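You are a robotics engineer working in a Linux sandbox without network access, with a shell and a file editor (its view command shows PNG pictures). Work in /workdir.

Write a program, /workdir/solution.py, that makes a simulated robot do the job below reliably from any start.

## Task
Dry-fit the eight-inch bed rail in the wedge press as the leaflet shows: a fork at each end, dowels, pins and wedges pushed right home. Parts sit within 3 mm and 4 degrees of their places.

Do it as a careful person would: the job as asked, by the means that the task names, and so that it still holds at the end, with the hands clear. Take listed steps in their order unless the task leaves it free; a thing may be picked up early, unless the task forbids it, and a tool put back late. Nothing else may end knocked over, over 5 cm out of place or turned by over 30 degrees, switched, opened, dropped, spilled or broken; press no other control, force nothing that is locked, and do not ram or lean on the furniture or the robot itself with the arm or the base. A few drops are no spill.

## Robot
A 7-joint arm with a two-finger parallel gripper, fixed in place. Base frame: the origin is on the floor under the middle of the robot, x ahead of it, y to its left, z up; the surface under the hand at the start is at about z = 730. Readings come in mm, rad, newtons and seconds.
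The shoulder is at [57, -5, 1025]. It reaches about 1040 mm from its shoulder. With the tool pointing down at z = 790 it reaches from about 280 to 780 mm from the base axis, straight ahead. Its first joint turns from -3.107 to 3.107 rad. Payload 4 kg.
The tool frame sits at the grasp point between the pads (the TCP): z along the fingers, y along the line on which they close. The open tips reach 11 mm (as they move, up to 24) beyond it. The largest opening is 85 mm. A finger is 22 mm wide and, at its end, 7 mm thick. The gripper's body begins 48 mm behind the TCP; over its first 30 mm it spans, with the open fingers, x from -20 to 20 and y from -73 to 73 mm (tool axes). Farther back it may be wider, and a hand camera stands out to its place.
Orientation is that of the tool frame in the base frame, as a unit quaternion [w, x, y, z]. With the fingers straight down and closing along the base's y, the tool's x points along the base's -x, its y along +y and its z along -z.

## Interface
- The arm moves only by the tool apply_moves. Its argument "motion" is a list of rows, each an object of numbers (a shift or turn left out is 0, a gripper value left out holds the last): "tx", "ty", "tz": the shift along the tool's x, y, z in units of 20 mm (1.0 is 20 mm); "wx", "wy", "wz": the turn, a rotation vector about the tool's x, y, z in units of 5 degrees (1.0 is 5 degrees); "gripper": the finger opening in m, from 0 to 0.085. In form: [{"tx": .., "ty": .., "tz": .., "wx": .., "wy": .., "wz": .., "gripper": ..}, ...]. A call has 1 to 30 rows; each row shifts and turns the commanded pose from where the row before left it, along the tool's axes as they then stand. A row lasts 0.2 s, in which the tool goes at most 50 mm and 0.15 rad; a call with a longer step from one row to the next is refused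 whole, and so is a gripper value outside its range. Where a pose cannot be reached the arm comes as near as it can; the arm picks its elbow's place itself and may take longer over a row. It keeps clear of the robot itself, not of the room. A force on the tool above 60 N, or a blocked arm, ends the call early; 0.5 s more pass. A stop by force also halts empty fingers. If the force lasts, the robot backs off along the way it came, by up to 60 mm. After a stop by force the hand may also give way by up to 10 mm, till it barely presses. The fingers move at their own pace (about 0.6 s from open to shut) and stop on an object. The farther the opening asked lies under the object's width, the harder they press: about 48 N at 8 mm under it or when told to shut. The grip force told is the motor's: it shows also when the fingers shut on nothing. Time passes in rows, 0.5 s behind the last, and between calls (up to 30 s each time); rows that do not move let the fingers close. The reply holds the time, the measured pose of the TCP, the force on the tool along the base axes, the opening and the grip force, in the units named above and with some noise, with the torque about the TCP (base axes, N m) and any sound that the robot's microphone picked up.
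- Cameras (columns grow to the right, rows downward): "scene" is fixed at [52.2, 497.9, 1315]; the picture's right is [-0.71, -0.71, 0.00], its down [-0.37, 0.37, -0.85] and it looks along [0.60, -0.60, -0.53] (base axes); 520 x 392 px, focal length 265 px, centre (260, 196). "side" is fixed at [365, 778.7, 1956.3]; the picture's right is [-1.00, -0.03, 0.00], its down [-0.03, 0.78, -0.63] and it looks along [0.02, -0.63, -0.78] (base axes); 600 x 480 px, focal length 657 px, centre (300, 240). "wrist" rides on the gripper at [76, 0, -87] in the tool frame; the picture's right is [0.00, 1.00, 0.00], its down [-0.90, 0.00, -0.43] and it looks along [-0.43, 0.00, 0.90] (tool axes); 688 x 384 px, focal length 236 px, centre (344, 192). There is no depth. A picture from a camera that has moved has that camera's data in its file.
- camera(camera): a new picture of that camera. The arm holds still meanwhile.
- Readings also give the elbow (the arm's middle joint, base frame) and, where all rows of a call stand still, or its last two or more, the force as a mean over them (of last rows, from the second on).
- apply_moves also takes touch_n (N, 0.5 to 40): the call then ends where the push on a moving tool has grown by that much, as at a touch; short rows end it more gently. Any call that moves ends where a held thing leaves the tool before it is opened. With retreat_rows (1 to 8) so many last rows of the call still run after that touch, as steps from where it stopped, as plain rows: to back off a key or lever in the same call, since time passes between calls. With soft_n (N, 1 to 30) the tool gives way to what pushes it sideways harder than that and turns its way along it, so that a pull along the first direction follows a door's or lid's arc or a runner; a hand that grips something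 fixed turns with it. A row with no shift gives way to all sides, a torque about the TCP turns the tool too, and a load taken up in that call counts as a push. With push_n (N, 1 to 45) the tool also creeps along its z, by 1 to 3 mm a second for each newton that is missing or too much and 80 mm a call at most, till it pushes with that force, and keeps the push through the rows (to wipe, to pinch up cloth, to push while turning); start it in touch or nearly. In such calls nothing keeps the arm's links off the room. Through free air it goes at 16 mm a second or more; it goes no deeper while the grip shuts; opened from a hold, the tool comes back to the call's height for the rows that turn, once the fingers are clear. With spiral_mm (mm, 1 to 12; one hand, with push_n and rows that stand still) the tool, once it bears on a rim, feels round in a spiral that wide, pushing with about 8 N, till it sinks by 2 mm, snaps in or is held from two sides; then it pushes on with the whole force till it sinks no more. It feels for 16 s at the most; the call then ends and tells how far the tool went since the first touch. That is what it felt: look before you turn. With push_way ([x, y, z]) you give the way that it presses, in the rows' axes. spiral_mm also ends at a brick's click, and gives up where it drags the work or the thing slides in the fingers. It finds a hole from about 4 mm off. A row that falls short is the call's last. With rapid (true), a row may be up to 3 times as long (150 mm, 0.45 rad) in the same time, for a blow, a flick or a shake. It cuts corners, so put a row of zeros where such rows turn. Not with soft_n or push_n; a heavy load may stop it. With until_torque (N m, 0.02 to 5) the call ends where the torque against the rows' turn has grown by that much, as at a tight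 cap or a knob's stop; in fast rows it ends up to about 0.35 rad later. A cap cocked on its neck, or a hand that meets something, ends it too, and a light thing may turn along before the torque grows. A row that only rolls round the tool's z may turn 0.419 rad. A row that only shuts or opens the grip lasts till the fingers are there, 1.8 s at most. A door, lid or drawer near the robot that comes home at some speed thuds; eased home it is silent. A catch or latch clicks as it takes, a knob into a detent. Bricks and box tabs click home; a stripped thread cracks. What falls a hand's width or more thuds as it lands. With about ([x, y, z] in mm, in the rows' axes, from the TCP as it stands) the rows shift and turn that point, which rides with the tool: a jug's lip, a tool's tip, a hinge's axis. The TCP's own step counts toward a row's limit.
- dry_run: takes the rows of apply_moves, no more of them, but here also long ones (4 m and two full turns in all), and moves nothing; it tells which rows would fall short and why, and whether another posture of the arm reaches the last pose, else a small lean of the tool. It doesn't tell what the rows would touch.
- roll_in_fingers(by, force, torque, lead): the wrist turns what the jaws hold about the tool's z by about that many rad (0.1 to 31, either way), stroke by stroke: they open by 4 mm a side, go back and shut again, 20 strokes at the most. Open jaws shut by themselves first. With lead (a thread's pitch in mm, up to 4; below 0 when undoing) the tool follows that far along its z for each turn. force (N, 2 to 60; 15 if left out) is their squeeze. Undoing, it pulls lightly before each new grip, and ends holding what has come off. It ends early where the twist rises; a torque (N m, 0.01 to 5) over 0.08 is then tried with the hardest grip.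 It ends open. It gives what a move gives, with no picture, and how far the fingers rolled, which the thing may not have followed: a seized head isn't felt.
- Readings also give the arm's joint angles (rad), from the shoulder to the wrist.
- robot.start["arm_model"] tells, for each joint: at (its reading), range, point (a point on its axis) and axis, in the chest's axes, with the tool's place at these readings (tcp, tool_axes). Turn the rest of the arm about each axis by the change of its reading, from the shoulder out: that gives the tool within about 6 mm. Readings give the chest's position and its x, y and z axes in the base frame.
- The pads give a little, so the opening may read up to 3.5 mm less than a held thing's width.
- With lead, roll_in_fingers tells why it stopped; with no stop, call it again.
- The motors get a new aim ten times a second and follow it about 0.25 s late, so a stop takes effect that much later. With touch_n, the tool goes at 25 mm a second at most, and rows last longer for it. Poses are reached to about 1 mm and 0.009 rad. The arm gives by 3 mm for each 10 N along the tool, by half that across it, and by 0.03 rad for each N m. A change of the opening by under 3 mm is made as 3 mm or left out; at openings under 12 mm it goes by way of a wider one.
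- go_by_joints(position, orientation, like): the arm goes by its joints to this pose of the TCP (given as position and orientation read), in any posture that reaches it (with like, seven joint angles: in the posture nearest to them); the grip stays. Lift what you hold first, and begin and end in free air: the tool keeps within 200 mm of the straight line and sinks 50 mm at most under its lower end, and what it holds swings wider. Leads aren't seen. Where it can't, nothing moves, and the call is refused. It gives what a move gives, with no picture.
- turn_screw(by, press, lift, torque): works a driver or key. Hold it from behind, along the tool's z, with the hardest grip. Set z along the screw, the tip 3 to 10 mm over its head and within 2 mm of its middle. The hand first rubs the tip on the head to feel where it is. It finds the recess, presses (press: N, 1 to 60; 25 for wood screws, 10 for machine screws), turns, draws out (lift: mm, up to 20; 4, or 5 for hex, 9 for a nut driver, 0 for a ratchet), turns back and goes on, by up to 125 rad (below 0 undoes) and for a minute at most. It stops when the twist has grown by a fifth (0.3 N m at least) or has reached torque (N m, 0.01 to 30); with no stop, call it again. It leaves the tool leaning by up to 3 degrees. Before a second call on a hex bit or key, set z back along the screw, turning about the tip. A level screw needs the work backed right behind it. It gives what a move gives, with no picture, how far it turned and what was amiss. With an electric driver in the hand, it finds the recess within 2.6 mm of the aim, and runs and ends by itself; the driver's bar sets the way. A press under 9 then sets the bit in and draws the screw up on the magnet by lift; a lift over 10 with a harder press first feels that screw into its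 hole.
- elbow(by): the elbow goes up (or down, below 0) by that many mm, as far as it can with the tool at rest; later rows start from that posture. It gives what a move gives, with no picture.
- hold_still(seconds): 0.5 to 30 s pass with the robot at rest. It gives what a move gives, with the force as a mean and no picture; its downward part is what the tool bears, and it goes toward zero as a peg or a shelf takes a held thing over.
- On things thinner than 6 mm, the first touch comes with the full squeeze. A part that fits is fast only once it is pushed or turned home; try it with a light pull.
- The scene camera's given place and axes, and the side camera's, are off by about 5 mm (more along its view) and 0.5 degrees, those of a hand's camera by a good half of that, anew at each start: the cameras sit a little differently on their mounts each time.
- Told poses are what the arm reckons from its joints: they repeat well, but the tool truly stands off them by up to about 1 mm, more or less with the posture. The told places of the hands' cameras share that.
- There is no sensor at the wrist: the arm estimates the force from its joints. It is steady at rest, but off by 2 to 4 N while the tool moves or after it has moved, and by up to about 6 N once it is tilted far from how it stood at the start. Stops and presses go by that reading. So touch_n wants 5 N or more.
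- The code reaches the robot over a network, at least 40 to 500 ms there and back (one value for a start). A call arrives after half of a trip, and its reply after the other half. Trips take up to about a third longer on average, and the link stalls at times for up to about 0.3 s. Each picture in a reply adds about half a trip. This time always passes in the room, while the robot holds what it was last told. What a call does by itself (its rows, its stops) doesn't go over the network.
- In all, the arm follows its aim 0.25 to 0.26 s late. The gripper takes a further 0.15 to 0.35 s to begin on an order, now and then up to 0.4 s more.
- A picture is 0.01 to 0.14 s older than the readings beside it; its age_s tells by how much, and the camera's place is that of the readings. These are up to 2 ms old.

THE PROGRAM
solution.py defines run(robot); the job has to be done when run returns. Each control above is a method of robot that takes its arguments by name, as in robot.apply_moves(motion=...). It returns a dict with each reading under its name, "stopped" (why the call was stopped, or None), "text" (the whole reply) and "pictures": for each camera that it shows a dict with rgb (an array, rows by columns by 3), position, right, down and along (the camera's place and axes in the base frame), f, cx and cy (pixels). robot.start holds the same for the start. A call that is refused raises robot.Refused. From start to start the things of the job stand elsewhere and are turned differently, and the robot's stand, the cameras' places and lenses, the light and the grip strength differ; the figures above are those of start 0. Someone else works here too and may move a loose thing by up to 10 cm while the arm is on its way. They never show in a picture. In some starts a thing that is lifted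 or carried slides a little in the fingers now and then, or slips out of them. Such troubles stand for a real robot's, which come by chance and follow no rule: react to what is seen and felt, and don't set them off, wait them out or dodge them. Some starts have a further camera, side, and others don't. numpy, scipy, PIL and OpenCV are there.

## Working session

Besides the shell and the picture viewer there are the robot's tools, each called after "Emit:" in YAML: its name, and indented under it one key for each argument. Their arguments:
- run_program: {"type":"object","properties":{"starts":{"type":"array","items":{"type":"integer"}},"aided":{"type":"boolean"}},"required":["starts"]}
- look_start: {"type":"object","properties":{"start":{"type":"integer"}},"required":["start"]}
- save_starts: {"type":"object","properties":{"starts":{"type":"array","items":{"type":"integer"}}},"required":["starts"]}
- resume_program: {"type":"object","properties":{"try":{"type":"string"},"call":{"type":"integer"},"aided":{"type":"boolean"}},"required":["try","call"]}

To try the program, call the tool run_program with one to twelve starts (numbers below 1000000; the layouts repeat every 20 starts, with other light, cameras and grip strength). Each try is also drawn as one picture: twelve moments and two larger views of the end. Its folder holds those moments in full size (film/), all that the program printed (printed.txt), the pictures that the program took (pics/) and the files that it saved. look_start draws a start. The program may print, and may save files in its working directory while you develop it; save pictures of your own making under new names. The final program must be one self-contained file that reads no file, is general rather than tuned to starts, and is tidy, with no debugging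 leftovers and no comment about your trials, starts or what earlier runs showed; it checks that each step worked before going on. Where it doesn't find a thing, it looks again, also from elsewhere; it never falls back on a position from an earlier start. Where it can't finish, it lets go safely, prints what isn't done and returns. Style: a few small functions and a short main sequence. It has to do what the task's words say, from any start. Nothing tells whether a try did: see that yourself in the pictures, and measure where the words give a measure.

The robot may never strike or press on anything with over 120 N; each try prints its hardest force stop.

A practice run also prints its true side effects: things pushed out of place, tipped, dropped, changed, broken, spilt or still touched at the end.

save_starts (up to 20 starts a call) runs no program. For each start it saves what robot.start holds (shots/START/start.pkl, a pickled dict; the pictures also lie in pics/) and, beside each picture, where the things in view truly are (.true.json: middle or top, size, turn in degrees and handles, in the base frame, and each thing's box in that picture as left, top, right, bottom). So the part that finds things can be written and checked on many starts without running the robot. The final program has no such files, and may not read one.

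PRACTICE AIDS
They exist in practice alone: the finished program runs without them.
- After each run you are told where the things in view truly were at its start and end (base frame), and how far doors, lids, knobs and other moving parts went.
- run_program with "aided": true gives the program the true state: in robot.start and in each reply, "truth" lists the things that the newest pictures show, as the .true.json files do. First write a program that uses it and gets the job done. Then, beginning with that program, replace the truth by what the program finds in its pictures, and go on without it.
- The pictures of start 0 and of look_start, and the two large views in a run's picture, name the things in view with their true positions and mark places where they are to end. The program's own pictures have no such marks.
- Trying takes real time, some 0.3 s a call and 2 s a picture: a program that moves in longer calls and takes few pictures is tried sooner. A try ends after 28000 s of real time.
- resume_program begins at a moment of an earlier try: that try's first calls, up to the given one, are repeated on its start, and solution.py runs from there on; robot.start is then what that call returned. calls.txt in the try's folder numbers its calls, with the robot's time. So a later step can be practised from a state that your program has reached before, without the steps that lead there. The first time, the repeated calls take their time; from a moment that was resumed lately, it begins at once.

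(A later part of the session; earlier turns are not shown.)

Emit:
run_program:
  starts: [600,601,602,603,604,605,606,607,608,609,612,619]

```text
start 600: the program ran to its end; ended at 1528 s after 1017 calls; force stops 1, the hardest at 60 N; side effects: none; picture: runs/057_start600/film.png
truly, at the start (base frame, mm): wide cherry board middle [445.0, 296.0, 805.0], turned 0.0 degrees; narrow cherry board middle [445.0, 224.0, 773.0], turned 0.0 degrees; shouldered batten middle [268.0, -85.0, 741.0], turned -90.0 degrees; walnut fork middle [396.0, -468.0, 782.0], turned 128.0 degrees; steel pin middle [445.0, -344.0, 755.0], turned -90.0 degrees; red wedge middle [371.0, -20.0, 740.0], turned 98.0 degrees; walnut fork middle [484.0, -497.0, 782.0], turned -67.0 degrees; steel pin middle [445.0, -397.0, 755.0], turned -90.0 degrees; red wedge middle [361.0, -191.0, 740.0], turned -109.0 degrees; fluted dowel middle [298.0, -346.0, 756.0], turned -90.0 degrees; fluted dowel middle [298.0, -390.0, 756.0], turned -90.0 degrees; fluted dowel middle [298.0, -434.0, 756.0], turned -90.0 degrees; fluted dowel middle [342.0, -346.0, 756.0], turned -90.0 degrees; fluted dowel middle [342.0, -390.0, 756.0], turned -90.0 degrees; fluted dowel middle [342.0, -434.0, 756.0], turned -90.0 degrees
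truly, at the end (base frame, mm): wide cherry board middle [467.0, -66.0, 815.0], turned -90.0 degrees; narrow cherry board middle [467.0, -67.0, 916.0], turned -90.0 degrees; shouldered batten middle [467.0, -66.0, 976.0], turned -90.0 degrees; walnut fork middle [467.0, 63.0, 913.0], turned -90.0 degrees; steel pin middle [461.0, -238.0, 1003.0], turned -89.0 degrees; red wedge middle [468.0, -233.0, 997.0], turned -90.0 degrees; walnut fork middle [467.0, -194.0, 913.0], turned -90.0 degrees; steel pin middle [461.0, 108.0, 1003.0], turned -90.0 degrees; red wedge middle [468.0, 103.0, 997.0], turned 90.0 degrees; fluted dowel middle [467.0, -186.0, 881.0], turned 60.0 degrees; fluted dowel middle [467.0, 54.0, 881.0], turned 178.0 degrees; fluted dowel middle [467.0, 6.0, 881.0], turned -90.0 degrees; fluted dowel middle [467.0, -42.0, 881.0], turned -46.0 degrees; fluted dowel middle [467.0, -138.0, 881.0], turned 30.0 degrees; fluted dowel middle [467.0, -90.0, 881.0], turned 179.0 degrees; rail leaflet middle [641.0, -476.0, 863.0], turned -91.0 degrees
Trying again: the arm was stopped on its way: stopped in row 7: the held thing left the tool; the commanded pose is now the measured one.
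Trying again: the arm was stopped on its way: stopped in row 4: the held thing left the tool; the commanded pose is now the measured one.

start 601: the program ran to its end; ended at 1060 s after 689 calls; force stops 0; side effects: none; picture: runs/057_start601/film.png
truly, at the start (base frame, mm): wide cherry board middle [595.0, -35.0, 805.0], turned -45.0 degrees; narrow cherry board middle [550.0, -210.0, 765.0], turned -94.0 degrees; shouldered batten middle [288.0, -117.0, 741.0], turned 54.0 degrees; walnut fork middle [40.0, -556.0, 782.0], turned -158.0 degrees; steel pin middle [143.0, -487.0, 755.0], turned -135.0 degrees; red wedge middle [347.0, -179.0, 740.0], turned 53.0 degrees; walnut fork middle [108.0, -610.0, 782.0], turned -133.0 degrees; steel pin middle [105.0, -524.0, 755.0], turned -135.0 degrees; red wedge middle [266.0, -278.0, 740.0], turned 47.0 degrees; fluted dowel middle [37.0, -385.0, 756.0], turned -135.0 degrees; fluted dowel middle [6.0, -416.0, 756.0], turned -135.0 degrees; fluted dowel middle [-25.0, -447.0, 756.0], turned -135.0 degrees; fluted dowel middle [68.0, -416.0, 756.0], turned -135.0 degrees; fluted dowel middle [37.0, -447.0, 756.0], turned -135.0 degrees; fluted dowel middle [6.0, -478.0, 756.0], turned -135.0 degrees
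truly, at the end (base frame, mm): wide cherry board middle [356.0, -305.0, 815.0], turned -135.0 degrees; narrow cherry board middle [356.0, -305.0, 916.0], turned 45.0 degrees; shouldered batten middle [356.0, -305.0, 976.0], turned -135.0 degrees; walnut fork middle [265.0, -396.0, 913.0], turned -135.0 degrees; steel pin middle [228.0, -423.0, 1003.0], turned 44.0 degrees; red wedge middle [473.0, -186.0, 997.0], turned 45.0 degrees; walnut fork middle [447.0, -214.0, 913.0], turned 45.0 degrees; steel pin middle [472.0, -179.0, 1003.0], turned -135.0 degrees; red wedge middle [237.0, -425.0, 997.0], turned -135.0 degrees; fluted dowel middle [271.0, -390.0, 881.0], turned 54.0 degrees; fluted dowel middle [305.0, -356.0, 881.0], turned -75.0 degrees; fluted dowel middle [339.0, -322.0, 881.0], turned -135.0 degrees; fluted dowel middle [441.0, -220.0, 881.0], turned -105.0 degrees; fluted dowel middle [407.0, -254.0, 881.0], turned 164.0 degrees; fluted dowel middle [373.0, -288.0, 881.0], turned -46.0 degrees; rail leaflet middle [191.0, -723.0, 863.0], turned -136.0 degrees

start 602: the program ran to its end; ended at 628 s after 555 calls; force stops 0; side effects: none; picture: runs/057_start602/film.png
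truly, at the start (base frame, mm): wide cherry board middle [701.0, -70.0, 805.0], turned -45.0 degrees; narrow cherry board middle [650.0, -121.0, 773.0], turned -45.0 degrees; shouldered batten middle [349.0, -193.0, 741.0], turned -135.0 degrees; walnut fork middle [106.0, -602.0, 782.0], turned -115.0 degrees; steel pin middle [249.0, -522.0, 755.0], turned -135.0 degrees; red wedge middle [463.0, -169.0, 740.0], turned 25.0 degrees; walnut fork middle [176.0, -664.0, 782.0], turned -133.0 degrees; steel pin middle [211.0, -560.0, 755.0], turned -135.0 degrees; red wedge middle [277.0, -351.0, 740.0], turned -140.0 degrees; fluted dowel middle [143.0, -420.0, 756.0], turned -135.0 degrees; fluted dowel middle [112.0, -451.0, 756.0], turned -135.0 degrees; fluted dowel middle [81.0, -482.0, 756.0], turned -135.0 degrees; fluted dowel middle [174.0, -451.0, 756.0], turned -135.0 degrees; fluted dowel middle [143.0, -482.0, 756.0], turned -135.0 degrees; fluted dowel middle [112.0, -513.0, 756.0], turned -135.0 degrees
truly, at the end (base frame, mm): wide cherry board middle [457.0, -345.0, 833.0], turned 45.0 degrees; narrow cherry board middle [650.0, -121.0, 773.0], turned -45.0 degrees; shouldered batten middle [349.0, -193.0, 741.0], turned -135.0 degrees; walnut fork middle [106.0, -602.0, 782.0], turned -115.0 degrees; steel pin middle [249.0, -522.0, 755.0], turned -135.0 degrees; red wedge middle [463.0, -169.0, 740.0], turned 25.0 degrees; walnut fork middle [176.0, -664.0, 782.0], turned -133.0 degrees; steel pin middle [211.0, -560.0, 755.0], turned -135.0 degrees; red wedge middle [277.0, -351.0, 740.0], turned -140.0 degrees; fluted dowel middle [143.0, -420.0, 756.0], turned -135.0 degrees; fluted dowel middle [112.0, -451.0, 756.0], turned -135.0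 degrees; fluted dowel middle [81.0, -482.0, 756.0], turned -135.0 degrees; fluted dowel middle [174.0, -451.0, 756.0], turned -135.0 degrees; fluted dowel middle [143.0, -482.0, 756.0], turned -135.0 degrees; fluted dowel middle [112.0, -513.0, 756.0], turned -135.0 degrees
Stopped: the wide board doesn't go home. Not fitted: wide board, dowel, dowel, dowel, dowel, dowel, dowel, narrow board, fork, fork, batten, pin, pin, wedge, wedge.

start 603: the program ran to its end; ended at 1188 s after 672 calls; force stops 1, the hardest at 60 N; side effects: none; picture: runs/057_start603/film.png
truly, at the start (base frame, mm): wide cherry board middle [630.0, -141.0, 805.0], turned -45.0 degrees; narrow cherry board middle [579.0, -192.0, 773.0], turned -45.0 degrees; shouldered batten middle [277.0, -270.0, 741.0], turned -136.0 degrees; walnut fork middle [46.0, -688.0, 782.0], turned -125.0 degrees; steel pin middle [178.0, -593.0, 755.0], turned -135.0 degrees; red wedge middle [384.0, -250.0, 740.0], turned -133.0 degrees; walnut fork middle [102.0, -740.0, 782.0], turned -138.0 degrees; steel pin middle [140.0, -630.0, 755.0], turned -135.0 degrees; red wedge middle [188.0, -504.0, 740.0], turned 114.0 degrees; fluted dowel middle [72.0, -491.0, 756.0], turned -135.0 degrees; fluted dowel middle [41.0, -522.0, 756.0], turned -135.0 degrees; fluted dowel middle [10.0, -553.0, 756.0], turned -135.0 degrees; fluted dowel middle [103.0, -522.0, 756.0], turned -135.0 degrees; fluted dowel middle [72.0, -553.0, 756.0], turned -135.0 degrees; fluted dowel middle [41.0, -584.0, 756.0], turned -135.0 degrees
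truly, at the end (base frame, mm): wide cherry board middle [390.0, -412.0, 815.0], turned -135.0 degrees; narrow cherry board middle [390.0, -412.0, 916.0], turned -135.0 degrees; shouldered batten middle [390.0, -411.0, 976.0], turned -135.0 degrees; walnut fork middle [482.0, -320.0, 913.0], turned 45.0 degrees; steel pin middle [264.0, -529.0, 1003.0], turned -135.0 degrees; red wedge middle [510.0, -293.0, 997.0], turned 45.0 degrees; walnut fork middle [299.0, -503.0, 913.0], turned -135.0 degrees; steel pin middle [508.0, -285.0, 1003.0], turned -135.0 degrees; red wedge middle [272.0, -530.0, 997.0], turned -135.0 degrees; fluted dowel middle [305.0, -496.0, 881.0], turned 17.0 degrees; fluted dowel middle [339.0, -462.0, 881.0], turned -75.0 degrees; fluted dowel middle [373.0, -429.0, 881.0], turned -135.0 degrees; fluted dowel middle [475.0, -327.0, 881.0], turned -105.0 degrees; fluted dowel middle [441.0, -361.0, 881.0], turned 165.0 degrees; fluted dowel middle [407.0, -395.0, 881.0], turned -134.0 degrees; rail leaflet middle [251.0, -790.0, 863.0], turned -135.0 degrees

start 604: the program ran to its end; ended at 1025 s after 674 calls; force stops 1, the hardest at 60 N; side effects: none; picture: runs/057_start604/film.png
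truly, at the start (base frame, mm): wide cherry board middle [595.0, -35.0, 805.0], turned -45.0 degrees; narrow cherry board middle [544.0, -86.0, 773.0], turned -45.0 degrees; shouldered batten middle [239.0, -193.0, 741.0], turned -132.0 degrees; walnut fork middle [-15.0, -549.0, 782.0], turned -111.0 degrees; steel pin middle [143.0, -487.0, 755.0], turned -135.0 degrees; red wedge middle [340.0, -177.0, 740.0], turned 45.0 degrees; walnut fork middle [36.0, -594.0, 782.0], turned -147.0 degrees; steel pin middle [105.0, -524.0, 755.0], turned -135.0 degrees; red wedge middle [261.0, -263.0, 740.0], turned -130.0 degrees; fluted dowel middle [37.0, -385.0, 756.0], turned -135.0 degrees; fluted dowel middle [6.0, -416.0, 756.0], turned -135.0 degrees; fluted dowel middle [-25.0, -447.0, 756.0], turned -135.0 degrees; fluted dowel middle [68.0, -416.0, 756.0], turned -135.0 degrees; fluted dowel middle [37.0, -447.0, 756.0], turned -135.0 degrees; fluted dowel middle [6.0, -478.0, 756.0], turned -135.0 degrees
truly, at the end (base frame, mm): wide cherry board middle [355.0, -305.0, 815.0], turned -135.0 degrees; narrow cherry board middle [355.0, -306.0, 916.0], turned -135.0 degrees; shouldered batten middle [354.0, -306.0, 976.0], turned -135.0 degrees; walnut fork middle [446.0, -215.0, 913.0], turned 45.0 degrees; steel pin middle [472.0, -179.0, 1003.0], turned -135.0 degrees; red wedge middle [474.0, -187.0, 997.0], turned 45.0 degrees; walnut fork middle [264.0, -396.0, 913.0], turned -135.0 degrees; steel pin middle [228.0, -423.0, 1003.0], turned -135.0 degrees; red wedge middle [236.0, -424.0, 997.0], turned -135.0 degrees; fluted dowel middle [270.0, -390.0, 881.0], turned 17.0 degrees; fluted dowel middle [304.0, -356.0, 881.0], turned -75.0 degrees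; fluted dowel middle [338.0, -322.0, 881.0], turned -135.0 degrees; fluted dowel middle [440.0, -221.0, 881.0], turned -105.0 degrees; fluted dowel middle [406.0, -254.0, 881.0], turned 164.0 degrees; fluted dowel middle [372.0, -288.0, 881.0], turned 45.0 degrees; rail leaflet middle [157.0, -760.0, 863.0], turned -135.0 degrees

start 605: the program ran to its end; ended at 972 s after 698 calls; force stops 0; side effects: none; picture: runs/057_start605/film.png
truly, at the start (base frame, mm): wide cherry board middle [665.0, -35.0, 805.0], turned -45.0 degrees; narrow cherry board middle [614.0, -85.0, 773.0], turned -45.0 degrees; shouldered batten middle [260.0, -201.0, 741.0], turned 48.0 degrees; walnut fork middle [87.0, -546.0, 782.0], turned -117.0 degrees; steel pin middle [213.0, -487.0, 755.0], turned -135.0 degrees; red wedge middle [408.0, -157.0, 740.0], turned 38.0 degrees; walnut fork middle [160.0, -616.0, 782.0], turned -124.0 degrees; steel pin middle [176.0, -524.0, 755.0], turned -135.0 degrees; red wedge middle [325.0, -258.0, 740.0], turned -136.0 degrees; fluted dowel middle [108.0, -385.0, 756.0], turned -135.0 degrees; fluted dowel middle [76.0, -416.0, 756.0], turned -135.0 degrees; fluted dowel middle [45.0, -447.0, 756.0], turned -135.0 degrees; fluted dowel middle [139.0, -416.0, 756.0], turned -135.0 degrees; fluted dowel middle [108.0, -447.0, 756.0], turned -135.0 degrees; fluted dowel middle [76.0, -478.0, 756.0], turned -135.0 degrees; rail leaflet middle [243.0, -731.0, 863.0], turned -135.0 degrees
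truly, at the end (base frame, mm): wide cherry board middle [426.0, -305.0, 815.0], turned 45.0 degrees; narrow cherry board middle [427.0, -305.0, 916.0], turned 45.0 degrees; shouldered batten middle [426.0, -305.0, 976.0], turned -135.0 degrees; walnut fork middle [517.0, -214.0, 913.0], turned 45.0 degrees; steel pin middle [543.0, -179.0, 1003.0], turned -135.0 degrees; red wedge middle [545.0, -187.0, 997.0], turned 45.0 degrees; walnut fork middle [334.0, -397.0, 913.0], turned -135.0 degrees; steel pin middle [299.0, -423.0, 1003.0], turned -135.0 degrees; red wedge middle [306.0, -424.0, 997.0], turned -135.0 degrees; fluted dowel middle [342.0, -390.0, 881.0], turned -16.0 degrees; fluted dowel middle [376.0, -356.0, 881.0], turned -75.0 degrees; fluted dowel middle [443.0, -288.0, 881.0], turned 45.0 degrees; fluted dowel middle [511.0, -220.0, 881.0], turned 165.0 degrees; fluted dowel middle [477.0, -254.0, 881.0], turned 165.0 degrees; fluted dowel middle [410.0, -322.0, 881.0], turned -45.0 degrees; rail leaflet middle [243.0, -731.0, 863.0], turned -135.0 degrees
Trying again: the wedge is not where it was.

start 606: the program ran to its end; ended at 1092 s after 637 calls; force stops 0; side effects: none; picture: runs/057_start606/film.png
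truly, at the start (base frame, mm): wide cherry board middle [495.0, 396.0, 805.0], turned 0.0 degrees; narrow cherry board middle [495.0, 324.0, 773.0], turned 0.0 degrees; shouldered batten middle [319.0, 33.0, 741.0], turned -91.0 degrees; walnut fork middle [365.0, -391.0, 782.0], turned -94.0 degrees; steel pin middle [495.0, -244.0, 755.0], turned -90.0 degrees; red wedge middle [410.0, 22.0, 740.0], turned 91.0 degrees; walnut fork middle [485.0, -386.0, 782.0], turned -72.0 degrees; steel pin middle [495.0, -297.0, 755.0], turned -90.0 degrees; red wedge middle [403.0, -131.0, 740.0], turned -125.0 degrees; fluted dowel middle [348.0, -246.0, 756.0], turned -90.0 degrees; fluted dowel middle [348.0, -290.0, 756.0], turned -90.0 degrees; fluted dowel middle [348.0, -334.0, 756.0], turned -90.0 degrees; fluted dowel middle [392.0, -246.0, 756.0], turned -90.0 degrees; fluted dowel middle [392.0, -290.0, 756.0], turned -90.0 degrees; fluted dowel middle [392.0, -334.0, 756.0], turned -90.0 degrees
truly, at the end (base frame, mm): wide cherry board middle [517.0, 35.0, 815.0], turned 90.0 degrees; narrow cherry board middle [517.0, 35.0, 916.0], turned 90.0 degrees; shouldered batten middle [517.0, 34.0, 976.0], turned -90.0 degrees; walnut fork middle [517.0, -93.0, 913.0], turned -90.0 degrees; steel pin middle [511.0, 208.0, 1003.0], turned -91.0 degrees; red wedge middle [518.0, 203.0, 997.0], turned 90.0 degrees; walnut fork middle [517.0, 163.0, 913.0], turned 90.0 degrees; steel pin middle [511.0, -138.0, 1003.0], turned -90.0 degrees; red wedge middle [517.0, -133.0, 997.0], turned -90.0 degrees; fluted dowel middle [517.0, -85.0, 881.0], turned 60.0 degrees; fluted dowel middle [517.0, -37.0, 881.0], turned -31.0 degrees; fluted dowel middle [517.0, 11.0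, 881.0], turned 90.0 degrees; fluted dowel middle [517.0, 155.0, 881.0], turned -151.0 degrees; fluted dowel middle [517.0, 107.0, 881.0], turned -151.0 degrees; fluted dowel middle [517.0, 59.0, 881.0], turned 90.0 degrees; rail leaflet middle [692.0, -372.0, 863.0], turned -92.0 degrees
Trying again: the wedge is not where it was.

start 607: the program ran to its end; ended at 1187 s after 676 calls; force stops 0; side effects: none; picture: runs/057_start607/film.png
truly, at the start (base frame, mm): wide cherry board middle [445.0, 346.0, 805.0], turned 0.0 degrees; narrow cherry board middle [445.0, 274.0, 773.0], turned 0.0 degrees; shouldered batten middle [289.0, -13.0, 741.0], turned -86.0 degrees; walnut fork middle [404.0, -446.0, 782.0], turned -108.0 degrees; steel pin middle [445.0, -294.0, 755.0], turned -90.0 degrees; red wedge middle [378.0, 71.0, 740.0], turned 123.0 degrees; walnut fork middle [474.0, -461.0, 782.0], turned -102.0 degrees; steel pin middle [445.0, -347.0, 755.0], turned -90.0 degrees; red wedge middle [360.0, -153.0, 740.0], turned -82.0 degrees; fluted dowel middle [298.0, -296.0, 756.0], turned -90.0 degrees; fluted dowel middle [298.0, -340.0, 756.0], turned -90.0 degrees; fluted dowel middle [298.0, -384.0, 756.0], turned -90.0 degrees; fluted dowel middle [342.0, -296.0, 756.0], turned -90.0 degrees; fluted dowel middle [342.0, -340.0, 756.0], turned -90.0 degrees; fluted dowel middle [342.0, -384.0, 756.0], turned -90.0 degrees
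truly, at the end (base frame, mm): wide cherry board middle [467.0, -15.0, 815.0], turned -90.0 degrees; narrow cherry board middle [467.0, -16.0, 916.0], turned -90.0 degrees; shouldered batten middle [468.0, -14.0, 976.0], turned -90.0 degrees; walnut fork middle [467.0, 113.0, 913.0], turned 90.0 degrees; steel pin middle [460.0, 157.0, 1003.0], turned 97.0 degrees; red wedge middle [466.0, 153.0, 997.0], turned 90.0 degrees; walnut fork middle [467.0, -144.0, 913.0], turned -90.0 degrees; steel pin middle [461.0, -188.0, 1003.0], turned -90.0 degrees; red wedge middle [468.0, -183.0, 997.0], turned -90.0 degrees; fluted dowel middle [467.0, -135.0, 881.0], turned 60.0 degrees; fluted dowel middle [467.0, -87.0, 881.0], turned -31.0 degrees; fluted dowel middle [467.0, -39.0, 881.0], turned -90.0 degrees; fluted dowel middle [467.0, 105.0, 881.0], turned -60.0 degrees; fluted dowel middle [467.0, 57.0, 881.0], turned -151.0 degrees; fluted dowel middle [467.0, 9.0, 881.0], turned 91.0 degrees; rail leaflet middle [639.0, -445.0, 863.0], turned -90.0 degrees

start 608: the program ran to its end; ended at 1034 s after 610 calls; force stops 1, the hardest at 60 N; side effects: none; picture: runs/057_start608/film.png
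truly, at the start (base frame, mm): wide cherry board middle [545.0, 246.0, 805.0], turned 0.0 degrees; narrow cherry board middle [545.0, 174.0, 773.0], turned 0.0 degrees; shouldered batten middle [381.0, -96.0, 741.0], turned -90.0 degrees; walnut fork middle [447.0, -551.0, 782.0], turned -108.0 degrees; steel pin middle [545.0, -394.0, 755.0], turned -90.0 degrees; red wedge middle [456.0, 62.0, 740.0], turned -101.0 degrees; walnut fork middle [569.0, -538.0, 782.0], turned -118.0 degrees; steel pin middle [545.0, -447.0, 755.0], turned -90.0 degrees; red wedge middle [459.0, -183.0, 740.0], turned -79.0 degrees; fluted dowel middle [398.0, -396.0, 756.0], turned -90.0 degrees; fluted dowel middle [398.0, -440.0, 756.0], turned -90.0 degrees; fluted dowel middle [398.0, -484.0, 756.0], turned -90.0 degrees; fluted dowel middle [442.0, -396.0, 756.0], turned -90.0 degrees; fluted dowel middle [442.0, -440.0, 756.0], turned -90.0 degrees; fluted dowel middle [442.0, -484.0, 756.0], turned -90.0 degrees
truly, at the end (base frame, mm): wide cherry board middle [567.0, -116.0, 815.0], turned -90.0 degrees; narrow cherry board middle [567.0, -116.0, 916.0], turned -90.0 degrees; shouldered batten middle [566.0, -115.0, 976.0], turned -90.0 degrees; walnut fork middle [567.0, 13.0, 913.0], turned 90.0 degrees; steel pin middle [561.0, -288.0, 1003.0], turned -89.0 degrees; red wedge middle [567.0, 53.0, 997.0], turned 90.0 degrees; walnut fork middle [567.0, -244.0, 913.0], turned -90.0 degrees; steel pin middle [560.0, 57.0, 1003.0], turned -91.0 degrees; red wedge middle [567.0, -283.0, 997.0], turned -90.0 degrees; fluted dowel middle [567.0, -236.0, 881.0], turned 60.0 degrees; fluted dowel middle [567.0, -188.0, 881.0], turned -31.0 degrees; fluted dowel middle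 [567.0, -140.0, 881.0], turned -90.0 degrees; fluted dowel middle [567.0, 4.0, 881.0], turned -60.0 degrees; fluted dowel middle [567.0, -44.0, 881.0], turned -151.0 degrees; fluted dowel middle [567.0, -92.0, 881.0], turned -90.0 degrees; rail leaflet middle [739.0, -545.0, 863.0], turned -90.0 degrees

start 609: the program ran to its end; ended at 1197 s after 672 calls; force stops 2, the hardest at 60 N; side effects: none; picture: runs/057_start609/film.png
truly, at the start (base frame, mm): wide cherry board middle [595.0, -105.0, 805.0], turned -45.0 degrees; narrow cherry board middle [658.0, -99.0, 765.0], turned -46.0 degrees; shouldered batten middle [252.0, -243.0, 741.0], turned -140.0 degrees; walnut fork middle [60.0, -612.0, 782.0], turned -140.0 degrees; steel pin middle [143.0, -557.0, 755.0], turned -135.0 degrees; red wedge middle [339.0, -251.0, 740.0], turned 43.0 degrees; walnut fork middle [7.0, -641.0, 782.0], turned -158.0 degrees; steel pin middle [105.0, -595.0, 755.0], turned -135.0 degrees; red wedge middle [220.0, -378.0, 740.0], turned -140.0 degrees; fluted dowel middle [37.0, -455.0, 756.0], turned -135.0 degrees; fluted dowel middle [6.0, -486.0, 756.0], turned -135.0 degrees; fluted dowel middle [-25.0, -518.0, 756.0], turned -135.0 degrees; fluted dowel middle [68.0, -486.0, 756.0], turned -135.0 degrees; fluted dowel middle [37.0, -518.0, 756.0], turned -135.0 degrees; fluted dowel middle [6.0, -549.0, 756.0], turned -135.0 degrees
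truly, at the end (base frame, mm): wide cherry board middle [355.0, -376.0, 815.0], turned -135.0 degrees; narrow cherry board middle [355.0, -376.0, 916.0], turned -135.0 degrees; shouldered batten middle [355.0, -376.0, 976.0], turned -135.0 degrees; walnut fork middle [446.0, -285.0, 913.0], turned 45.0 degrees; steel pin middle [473.0, -249.0, 1003.0], turned -135.0 degrees; red wedge middle [474.0, -257.0, 997.0], turned 45.0 degrees; walnut fork middle [265.0, -466.0, 913.0], turned -135.0 degrees; steel pin middle [229.0, -494.0, 1003.0], turned -135.0 degrees; red wedge middle [236.0, -495.0, 997.0], turned -135.0 degrees; fluted dowel middle [270.0, -461.0, 881.0], turned 15.0 degrees; fluted dowel middle [304.0, -427.0, 881.0], turned -75.0 degrees; fluted dowel middle [338.0, -393.0, 881.0], turned -135.0 degrees; fluted dowel middle [440.0, -291.0, 881.0], turned -63.0 degrees; fluted dowel middle [406.0, -325.0, 881.0], turned 165.0 degrees; fluted dowel middle [372.0, -359.0, 881.0], turned 134.0 degrees; rail leaflet middle [172.0, -802.0, 863.0], turned -135.0 degrees

start 612: the program ran to its end; ended at 810 s after 585 calls; force stops 0; side effects: none; picture: runs/057_start612/film.png
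truly, at the start (base frame, mm): wide cherry board middle [701.0, -70.0, 805.0], turned -45.0 degrees; narrow cherry board middle [587.0, -400.0, 765.0], turned -127.0 degrees; shouldered batten middle [331.0, -194.0, 741.0], turned -135.0 degrees; walnut fork middle [138.0, -610.0, 782.0], turned -142.0 degrees; steel pin middle [249.0, -522.0, 755.0], turned -135.0 degrees; red wedge middle [418.0, -246.0, 740.0], turned 54.0 degrees; walnut fork middle [189.0, -656.0, 782.0], turned -133.0 degrees; steel pin middle [211.0, -560.0, 755.0], turned -135.0 degrees; red wedge middle [316.0, -333.0, 740.0], turned 24.0 degrees; fluted dowel middle [143.0, -420.0, 756.0], turned -135.0 degrees; fluted dowel middle [112.0, -451.0, 756.0], turned -135.0 degrees; fluted dowel middle [81.0, -482.0, 756.0], turned -135.0 degrees; fluted dowel middle [174.0, -451.0, 756.0], turned -135.0 degrees; fluted dowel middle [143.0, -482.0, 756.0], turned -135.0 degrees; fluted dowel middle [112.0, -513.0, 756.0], turned -135.0 degrees
truly, at the end (base frame, mm): wide cherry board middle [461.0, -341.0, 815.0], turned 45.0 degrees; narrow cherry board middle [461.0, -342.0, 916.0], turned -135.0 degrees; shouldered batten middle [461.0, -342.0, 976.0], turned -135.0 degrees; walnut fork middle [553.0, -249.0, 913.0], turned 45.0 degrees; steel pin middle [335.0, -458.0, 1003.0], turned -135.0 degrees; red wedge middle [579.0, -221.0, 997.0], turned 45.0 degrees; walnut fork middle [370.0, -432.0, 913.0], turned -135.0 degrees; steel pin middle [578.0, -214.0, 1003.0], turned -135.0 degrees; red wedge middle [342.0, -459.0, 997.0], turned -135.0 degrees; fluted dowel middle [376.0, -426.0, 881.0], turned 14.0 degrees; fluted dowel middle [410.0, -392.0, 881.0], turned -75.0 degrees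; fluted dowel middle [478.0, -324.0, 881.0], turned -76.0 degrees; fluted dowel middle [546.0, -256.0, 881.0], turned 165.0 degrees; fluted dowel middle [512.0, -290.0, 881.0], turned 164.0 degrees; fluted dowel middle [444.0, -358.0, 881.0], turned -15.0 degrees; rail leaflet middle [279.0, -766.0, 863.0], turned -135.0 degrees

start 619: the simulator could not run this start; take another
```

```bash
cd /workdir; cat runs/057_start602/printed.txt; cut -c1-220 runs/057_start602/calls.txt | sed -n 1,110p; cat pp.py
```

```text
Stopped: the wide board doesn't go home. Not fitted: wide board, dowel, dowel, dowel, dowel, dowel, dowel, narrow board, fork, fork, batten, pin, pin, wedge, wedge.
1 1.1 s apply_moves
2 3.1 s go_by_joints
3 3.4 s camera
4 5.8 s apply_moves
5 8.1 s apply_moves
6 9.4 s apply_moves
7 9.6 s camera
8 12.1 s apply_moves
9 14.4 s apply_moves
10 15.9 s apply_moves
11 16.1 s camera
12 23.7 s apply_moves
13 26.1 s apply_moves
14 28.5 s apply_moves
15 30.8 s apply_moves
16 32.7 s apply_moves
17 32.9 s camera
18 35.1 s apply_moves
19 35.4 s camera
20 37.8 s apply_moves
21 39.1 s apply_moves
22 39.3 s camera
23 41.8 s apply_moves
24 43.1 s apply_moves
25 43.3 s camera
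26 45.6 s apply_moves
27 45.8 s camera
28 48.2 s apply_moves
29 49.8 s apply_moves
30 50.0 s camera
31 52.4 s apply_moves
32 53.5 s apply_moves
33 53.7 s camera
34 56.2 s apply_moves
35 57.5 s apply_moves
36 57.7 s camera
37 60.2 s apply_moves
38 61.5 s apply_moves
39 61.7 s camera
40 64.2 s apply_moves
41 65.1 s apply_moves
42 65.3 s camera
43 67.8 s apply_moves
44 68.9 s apply_moves
45 69.1 s camera
46 101.1 s apply_moves
47 103.5 s apply_moves
48 105.8 s apply_moves
49 106.0 s camera
50 108.5 s apply_moves
51 110.8 s apply_moves
52 111.9 s apply_moves
53 112.2 s camera
54 114.8 s apply_moves
55 116.3 s apply_moves
56 116.5 s camera
57 117.8 s apply_moves
58 118.7 s apply_moves
59 118.9 s camera
60 122.4 s apply_moves
61 124.8 s apply_moves
62 127.2 s apply_moves
63 129.5 s apply_moves
64 130.6 s apply_moves
65 130.8 s camera
66 134.3 s apply_moves
67 134.5 s camera
68 136.0 s apply_moves
69 136.2 s camera
70 139.1 s apply_moves
71 139.3 s camera
72 141.2 s apply_moves
73 142.8 s apply_moves
74 143.9 s apply_moves
75 145.5 s apply_moves
76 147.6 s apply_moves
77 148.7 s apply_moves
78 149.6 s apply_moves
79 150.5 s apply_moves
80 151.4 s apply_moves
81 152.3 s apply_moves
82 153.2 s apply_moves
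83 154.1 s apply_moves
84 155.0 s apply_moves
85 155.9 s apply_moves
86 156.8 s apply_moves
87 157.7 s apply_moves
88 158.6 s apply_moves
89 159.5 s apply_moves
90 160.7 s apply_moves
91 161.8 s apply_moves
92 162.7 s apply_moves
93 163.7 s apply_moves
94 164.6 s apply_moves
95 165.4 s apply_moves
96 166.3 s apply_moves
97 167.3 s apply_moves
98 168.2 s apply_moves
99 169.1 s apply_moves
100 170.0 s apply_moves
101 170.9 s apply_moves
102 171.8 s apply_moves
103 172.7 s apply_moves
104 173.6 s apply_moves
105 174.5 s apply_moves
106 175.6 s apply_moves
107 176.7 s apply_moves
108 177.6 s apply_moves
109 178.5 s apply_moves
110 179.4 s apply_moves
import sys,cv2,numpy as np
run,scale,cols=sys.argv[1],float(sys.argv[2]),int(sys.argv[3]); ims=[]
for n in sys.argv[4:]:
    im=cv2.imread(f'runs/{run}/pics/{int(n):03d}_wrist.png'); im=cv2.resize(im,None,fx=scale,fy=scale,interpolation=cv2.INTER_AREA if scale<1 else cv2.INTER_CUBIC)
    cv2.putText(im,n,(5,20),0,0.7,(0,255,255),2); ims.append(im)
while len(ims)%cols: ims.append(ims[0]*0)
cv2.imwrite('v/t.png',np.vstack([np.hstack(ims[i:i+cols]) for i in range(0,len(ims),cols)]))
```

View /workdir/runs/057_start602/film.png

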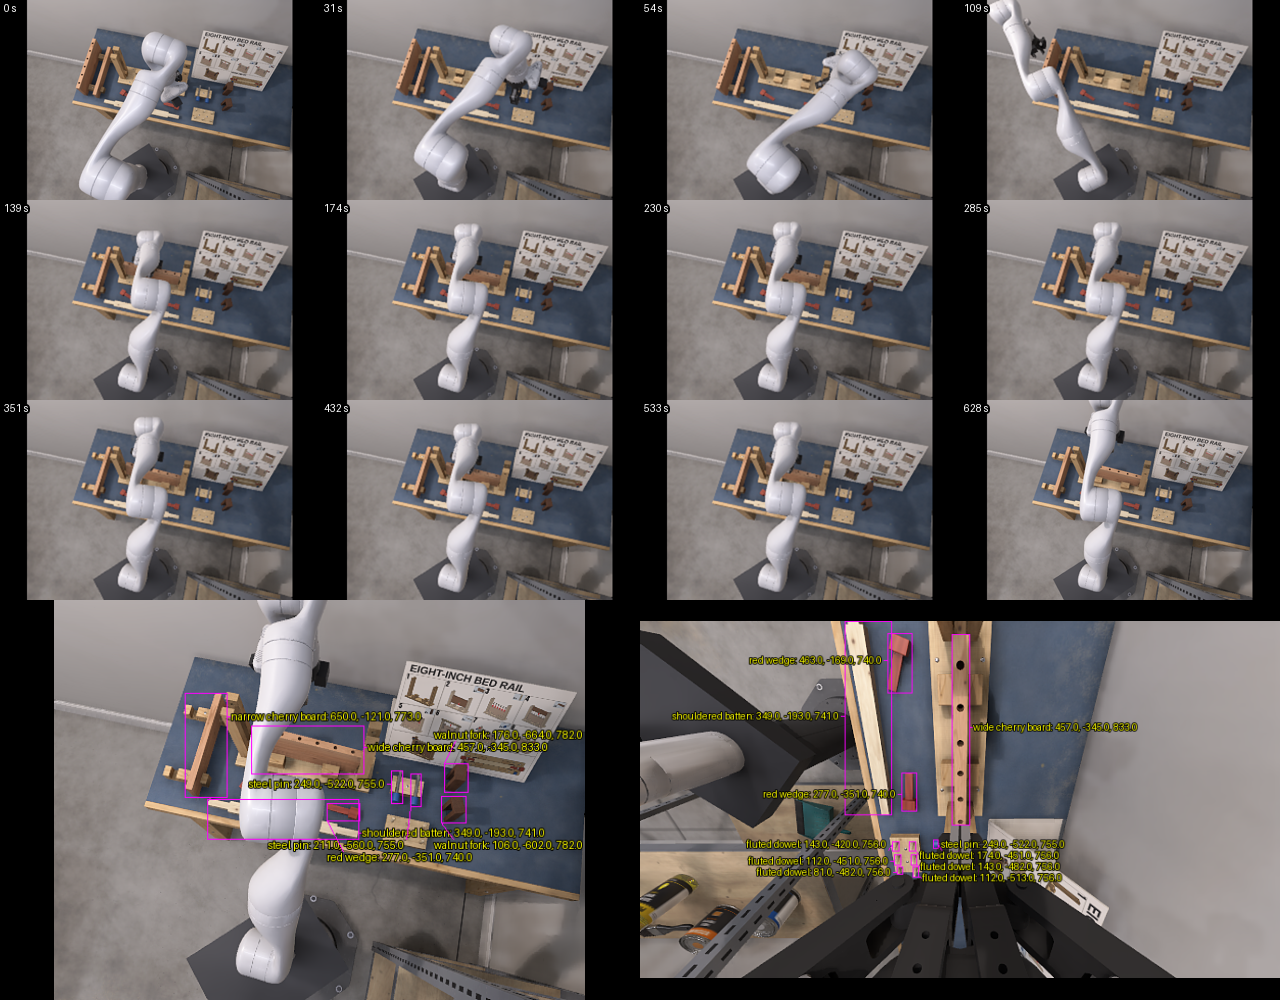

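```bash
cd /workdir && ls runs/057_start602/pics | grep wrist.png | tr '\n' ' '; grep camera runs/057_start602/calls.txt | cut -d' ' -f1 | tr '\n' ' '; ls -la --time-style=full-iso runs/ | tail -14; python pp.py 057_start602 0.9 2 17 18 19 20 21 22 23 24
```

```text
000_wrist.png 003_wrist.png 008_wrist.png 013_wrist.png 021_wrist.png 023_wrist.png 027_wrist.png 031_wrist.png 033_wrist.png 037_wrist.png 041_wrist.png 044_wrist.png 048_wrist.png 051_wrist.png 055_wrist.png 060_wrist.png 065_wrist.png 069_wrist.png 072_wrist.png 080_wrist.png 082_wrist.png 084_wrist.png 087_wrist.png 162_wrist.png 165_wrist.png 236_wrist.png 239_wrist.png 309_wrist.png 313_wrist.png 382_wrist.png 385_wrist.png 452_wrist.png 455_wrist.png 524_wrist.png 527_wrist.png 594_wrist.png 598_wrist.png 3 7 11 17 19 22 25 27 30 33 36 39 42 45 49 53 56 59 65 67 69 71 139 142 208 211 277 280 346 349 413 416 483 486 551 554 drwxr-xr-x   4 agent agent  4096 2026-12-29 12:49:27.777026322 +0000 055_start548
drwxr-xr-x   4 agent agent  4096 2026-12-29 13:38:41.957150924 +0000 056_start542
drwxr-xr-x   4 agent agent  4096 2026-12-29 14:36:11.733296430 +0000 057_start600
drwxr-xr-x   4 agent agent  4096 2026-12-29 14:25:36.793269649 +0000 057_start601
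drwxr-xr-x   4 agent agent  4096 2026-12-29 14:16:47.973247345 +0000 057_start602
drwxr-xr-x   4 agent agent  4096 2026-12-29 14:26:57.149273039 +0000 057_start603
drwxr-xr-x   4 agent agent  4096 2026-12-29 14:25:02.873268219 +0000 057_start604
drwxr-xr-x   4 agent agent  4096 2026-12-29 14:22:36.277262035 +0000 057_start605
drwxr-xr-x   4 agent agent  4096 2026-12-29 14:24:51.185267726 +0000 057_start606
drwxr-xr-x   4 agent agent  4096 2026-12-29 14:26:10.541271073 +0000 057_start607
drwxr-xr-x   4 agent agent  4096 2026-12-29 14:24:31.129266880 +0000 057_start608
drwxr-xr-x   4 agent agent  4096 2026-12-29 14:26:44.125272489 +0000 057_start609
drwxr-xr-x   4 agent agent  4096 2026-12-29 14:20:50.753257585 +0000 057_start612
drwxr-xr-x   4 agent agent  4096 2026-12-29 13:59:14.661202918 +0000 057_start619[ WARN:0@0.011] global loadsave.cpp:275 findDecoder imread_('runs/057_start602/pics/017_wrist.png'): can't open/read file: check file path/integrity
Traceback (most recent call last):
  File "/workdir/pp.py", line 4, in <module>
    im=cv2.imread(f'runs/{run}/pics/{int(n):03d}_wrist.png'); im=cv2.resize(im,None,fx=scale,fy=scale,interpolation=cv2.INTER_AREA if scale<1 else cv2.INTER_CUBIC)
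                                                                 ~~~~~~~~~~^^^^^^^^^^^^^^^^^^^^^^^^^^^^^^^^^^^^^^^^^^^^^^^^^^^^^^^^^^^^^^^^^^^^^^^^^^^^^^^^^^^^^^^^
cv2.error: OpenCV(4.12.0) /io/opencv/modules/imgproc/src/resize.cpp:4208: error: (-215:Assertion failed) !ssize.empty() in function 'resize'
```

View /workdir/v/t.png

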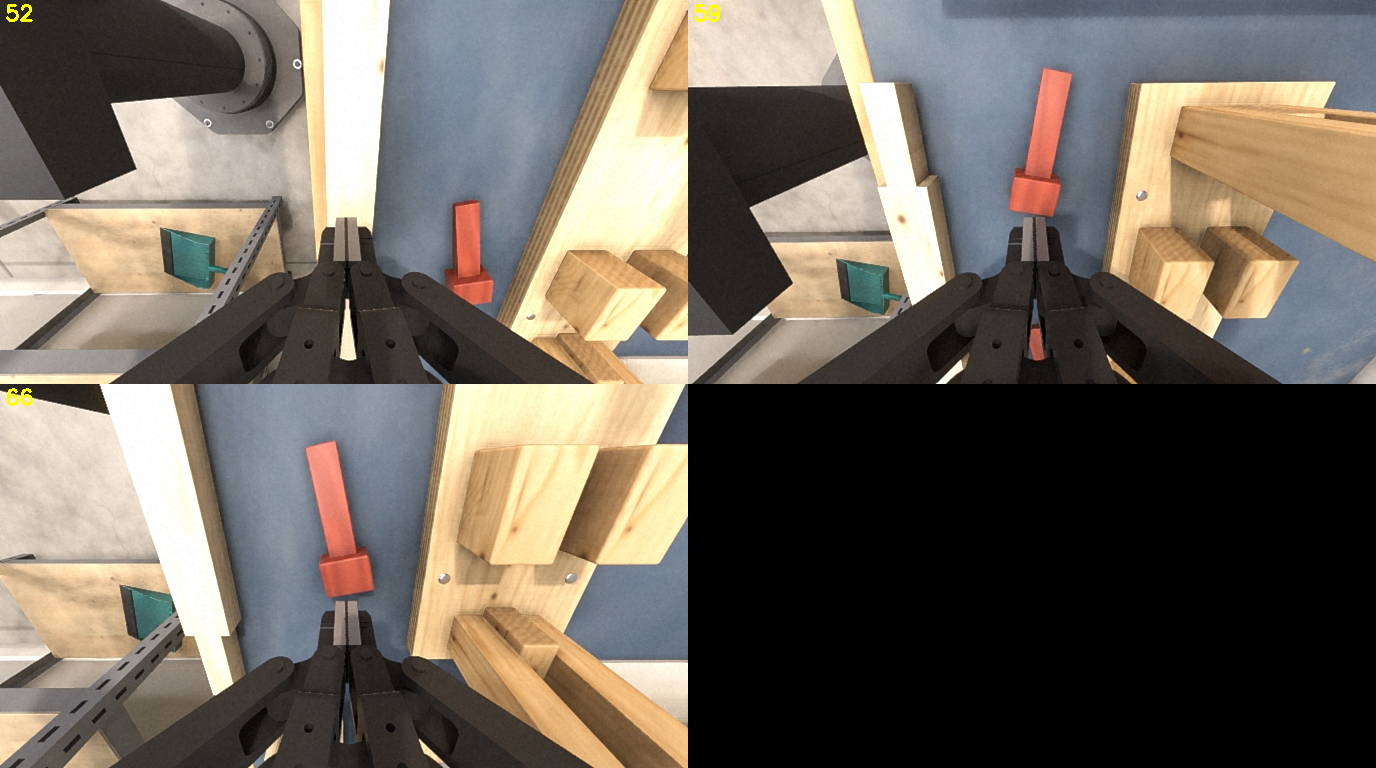

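```bash
cd /workdir && ls -laR --time-style=full-iso runs/057_start619 | head -60; cat runs/057_start619/calls.txt 2>/dev/null | tail -5; ps aux --sort=-%cpu | head -8; python pp.py 057_start602 0.9 2 65 69 72 80 82 84 87 162
```

```text
runs/057_start619:
total 124
drwxr-xr-x   4 agent agent  4096 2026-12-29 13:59:14.661202918 +0000 .
drwxr-xr-x 215 agent agent 12288 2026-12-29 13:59:25.169203361 +0000 ..
drwxr-xr-x   2 agent agent 20480 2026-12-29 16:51:14.040108020 +0000 .link
drwxr-xr-x   2 agent agent  4096 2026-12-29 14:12:26.572560399 +0000 pics
-rw-r--r--   1 agent agent   138 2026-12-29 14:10:51.601232313 +0000 printed.txt
-rw-r--r--   1 agent agent 80667 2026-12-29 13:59:14.321202903 +0000 solution.py

runs/057_start619/.link:
total 2868
drwxr-xr-x 2 agent agent 20480 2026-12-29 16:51:14.040108020 +0000 .
drwxr-xr-x 4 agent agent  4096 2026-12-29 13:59:14.661202918 +0000 ..
-rw-r--r-- 1 agent agent  1689 1970-01-01 00:00:00.000000000 +0000 answer0
-rw-r--r-- 1 agent agent  1013 1970-01-01 00:00:00.000000000 +0000 answer1
-rw-r--r-- 1 agent agent   975 1970-01-01 00:00:00.000000000 +0000 answer10
-rw-r--r-- 1 agent agent   971 1970-01-01 00:00:00.000000000 +0000 answer100
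-rw-r--r-- 1 agent agent    88 1970-01-01 00:00:00.000000000 +0000 answer101
-rw-r--r-- 1 agent agent   973 1970-01-01 00:00:00.000000000 +0000 answer102
-rw-r--r-- 1 agent agent  1001 1970-01-01 00:00:00.000000000 +0000 answer103
-rw-r--r-- 1 agent agent  1045 1970-01-01 00:00:00.000000000 +0000 answer104
-rw-r--r-- 1 agent agent   979 1970-01-01 00:00:00.000000000 +0000 answer105
-rw-r--r-- 1 agent agent  1043 1970-01-01 00:00:00.000000000 +0000 answer106
-rw-r--r-- 1 agent agent   979 1970-01-01 00:00:00.000000000 +0000 answer107
-rw-r--r-- 1 agent agent   967 1970-01-01 00:00:00.000000000 +0000 answer108
-rw-r--r-- 1 agent agent   969 1970-01-01 00:00:00.000000000 +0000 answer109
-rw-r--r-- 1 agent agent    88 1970-01-01 00:00:00.000000000 +0000 answer11
-rw-r--r-- 1 agent agent   971 1970-01-01 00:00:00.000000000 +0000 answer110
-rw-r--r-- 1 agent agent  1005 1970-01-01 00:00:00.000000000 +0000 answer111
-rw-r--r-- 1 agent agent  1003 1970-01-01 00:00:00.000000000 +0000 answer112
-rw-r--r-- 1 agent agent  1001 1970-01-01 00:00:00.000000000 +0000 answer113
-rw-r--r-- 1 agent agent  1003 1970-01-01 00:00:00.000000000 +0000 answer114
-rw-r--r-- 1 agent agent  1045 1970-01-01 00:00:00.000000000 +0000 answer115
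-rw-r--r-- 1 agent agent  1003 1970-01-01 00:00:00.000000000 +0000 answer116
-rw-r--r-- 1 agent agent  1003 1970-01-01 00:00:00.000000000 +0000 answer117
-rw-r--r-- 1 agent agent   973 1970-01-01 00:00:00.000000000 +0000 answer118
-rw-r--r-- 1 agent agent   969 1970-01-01 00:00:00.000000000 +0000 answer119
-rw-r--r-- 1 agent agent   967 1970-01-01 00:00:00.000000000 +0000 answer12
-rw-r--r-- 1 agent agent  1035 1970-01-01 00:00:00.000000000 +0000 answer120
-rw-r--r-- 1 agent agent   975 1970-01-01 00:00:00.000000000 +0000 answer121
-rw-r--r-- 1 agent agent   981 1970-01-01 00:00:00.000000000 +0000 answer122
-rw-r--r-- 1 agent agent   977 1970-01-01 00:00:00.000000000 +0000 answer123
-rw-r--r-- 1 agent agent   979 1970-01-01 00:00:00.000000000 +0000 answer124
-rw-r--r-- 1 agent agent   971 1970-01-01 00:00:00.000000000 +0000 answer125
-rw-r--r-- 1 agent agent    88 1970-01-01 00:00:00.000000000 +0000 answer126
-rw-r--r-- 1 agent agent   975 1970-01-01 00:00:00.000000000 +0000 answer127
-rw-r--r-- 1 agent agent    88 1970-01-01 00:00:00.000000000 +0000 answer128
-rw-r--r-- 1 agent agent   973 1970-01-01 00:00:00.000000000 +0000 answer129
-rw-r--r-- 1 agent agent   971 1970-01-01 00:00:00.000000000 +0000 answer13
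-rw-r--r-- 1 agent agent  1039 1970-01-01 00:00:00.000000000 +0000 answer130
-rw-r--r-- 1 agent agent    88 1970-01-01 00:00:00.000000000 +0000 answer131
-rw-r--r-- 1 agent agent   975 1970-01-01 00:00:00.000000000 +0000 answer132
-rw-r--r-- 1 agent agent   975 1970-01-01 00:00:00.000000000 +0000 answer133
-rw-r--r-- 1 agent agent    88 1970-01-01 00:00:00.000000000 +0000 answer134
-rw-r--r-- 1 agent agent   973 1970-01-01 00:00:00.000000000 +0000 answer135
-rw-r--r-- 1 agent agent   983 1970-01-01 00:00:00.000000000 +0000 answer136
-rw-r--r-- 1 agent agent   981 1970-01-01 00:00:00.000000000 +0000 answer137
-rw-r--r-- 1 agent agent   973 1970-01-01 00:00:00.000000000 +0000 answer138
-rw-r--r-- 1 agent agent   969 1970-01-01 00:00:00.000000000 +0000 answer139
-rw-r--r-- 1 agent agent   975 1970-01-01 00:00:00.000000000 +0000 answer14
USER       PID %CPU %MEM    VSZ   RSS TTY      STAT START   TIME COMMAND
root         1  0.5  0.3  66048 13948 ?        S<Ll 02:49   4:36 /process_api --firecracker-init --addr 0.0.0.0:2024 --max-ws-buffer-size 32768 --block-local-connections --log-vsock-port 5002 --control-vsock-port 5001 --listen-vsock-port 2024 --tcp-readiness-only --auth-required
root      9658  0.1  0.0      0     0 ?        I    16:51   0:00 [kdamond.0]
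root        15  0.0  0.0      0     0 ?        I    02:49   0:08 [rcu_preempt]
root      9170  0.0  0.0      0     0 ?        I    13:44   0:00 [kworker/0:2-cgroup_pidlist_destroy]
root        43  0.0  0.0      0     0 ?        SN   02:49   0:03 [khugepaged]
```

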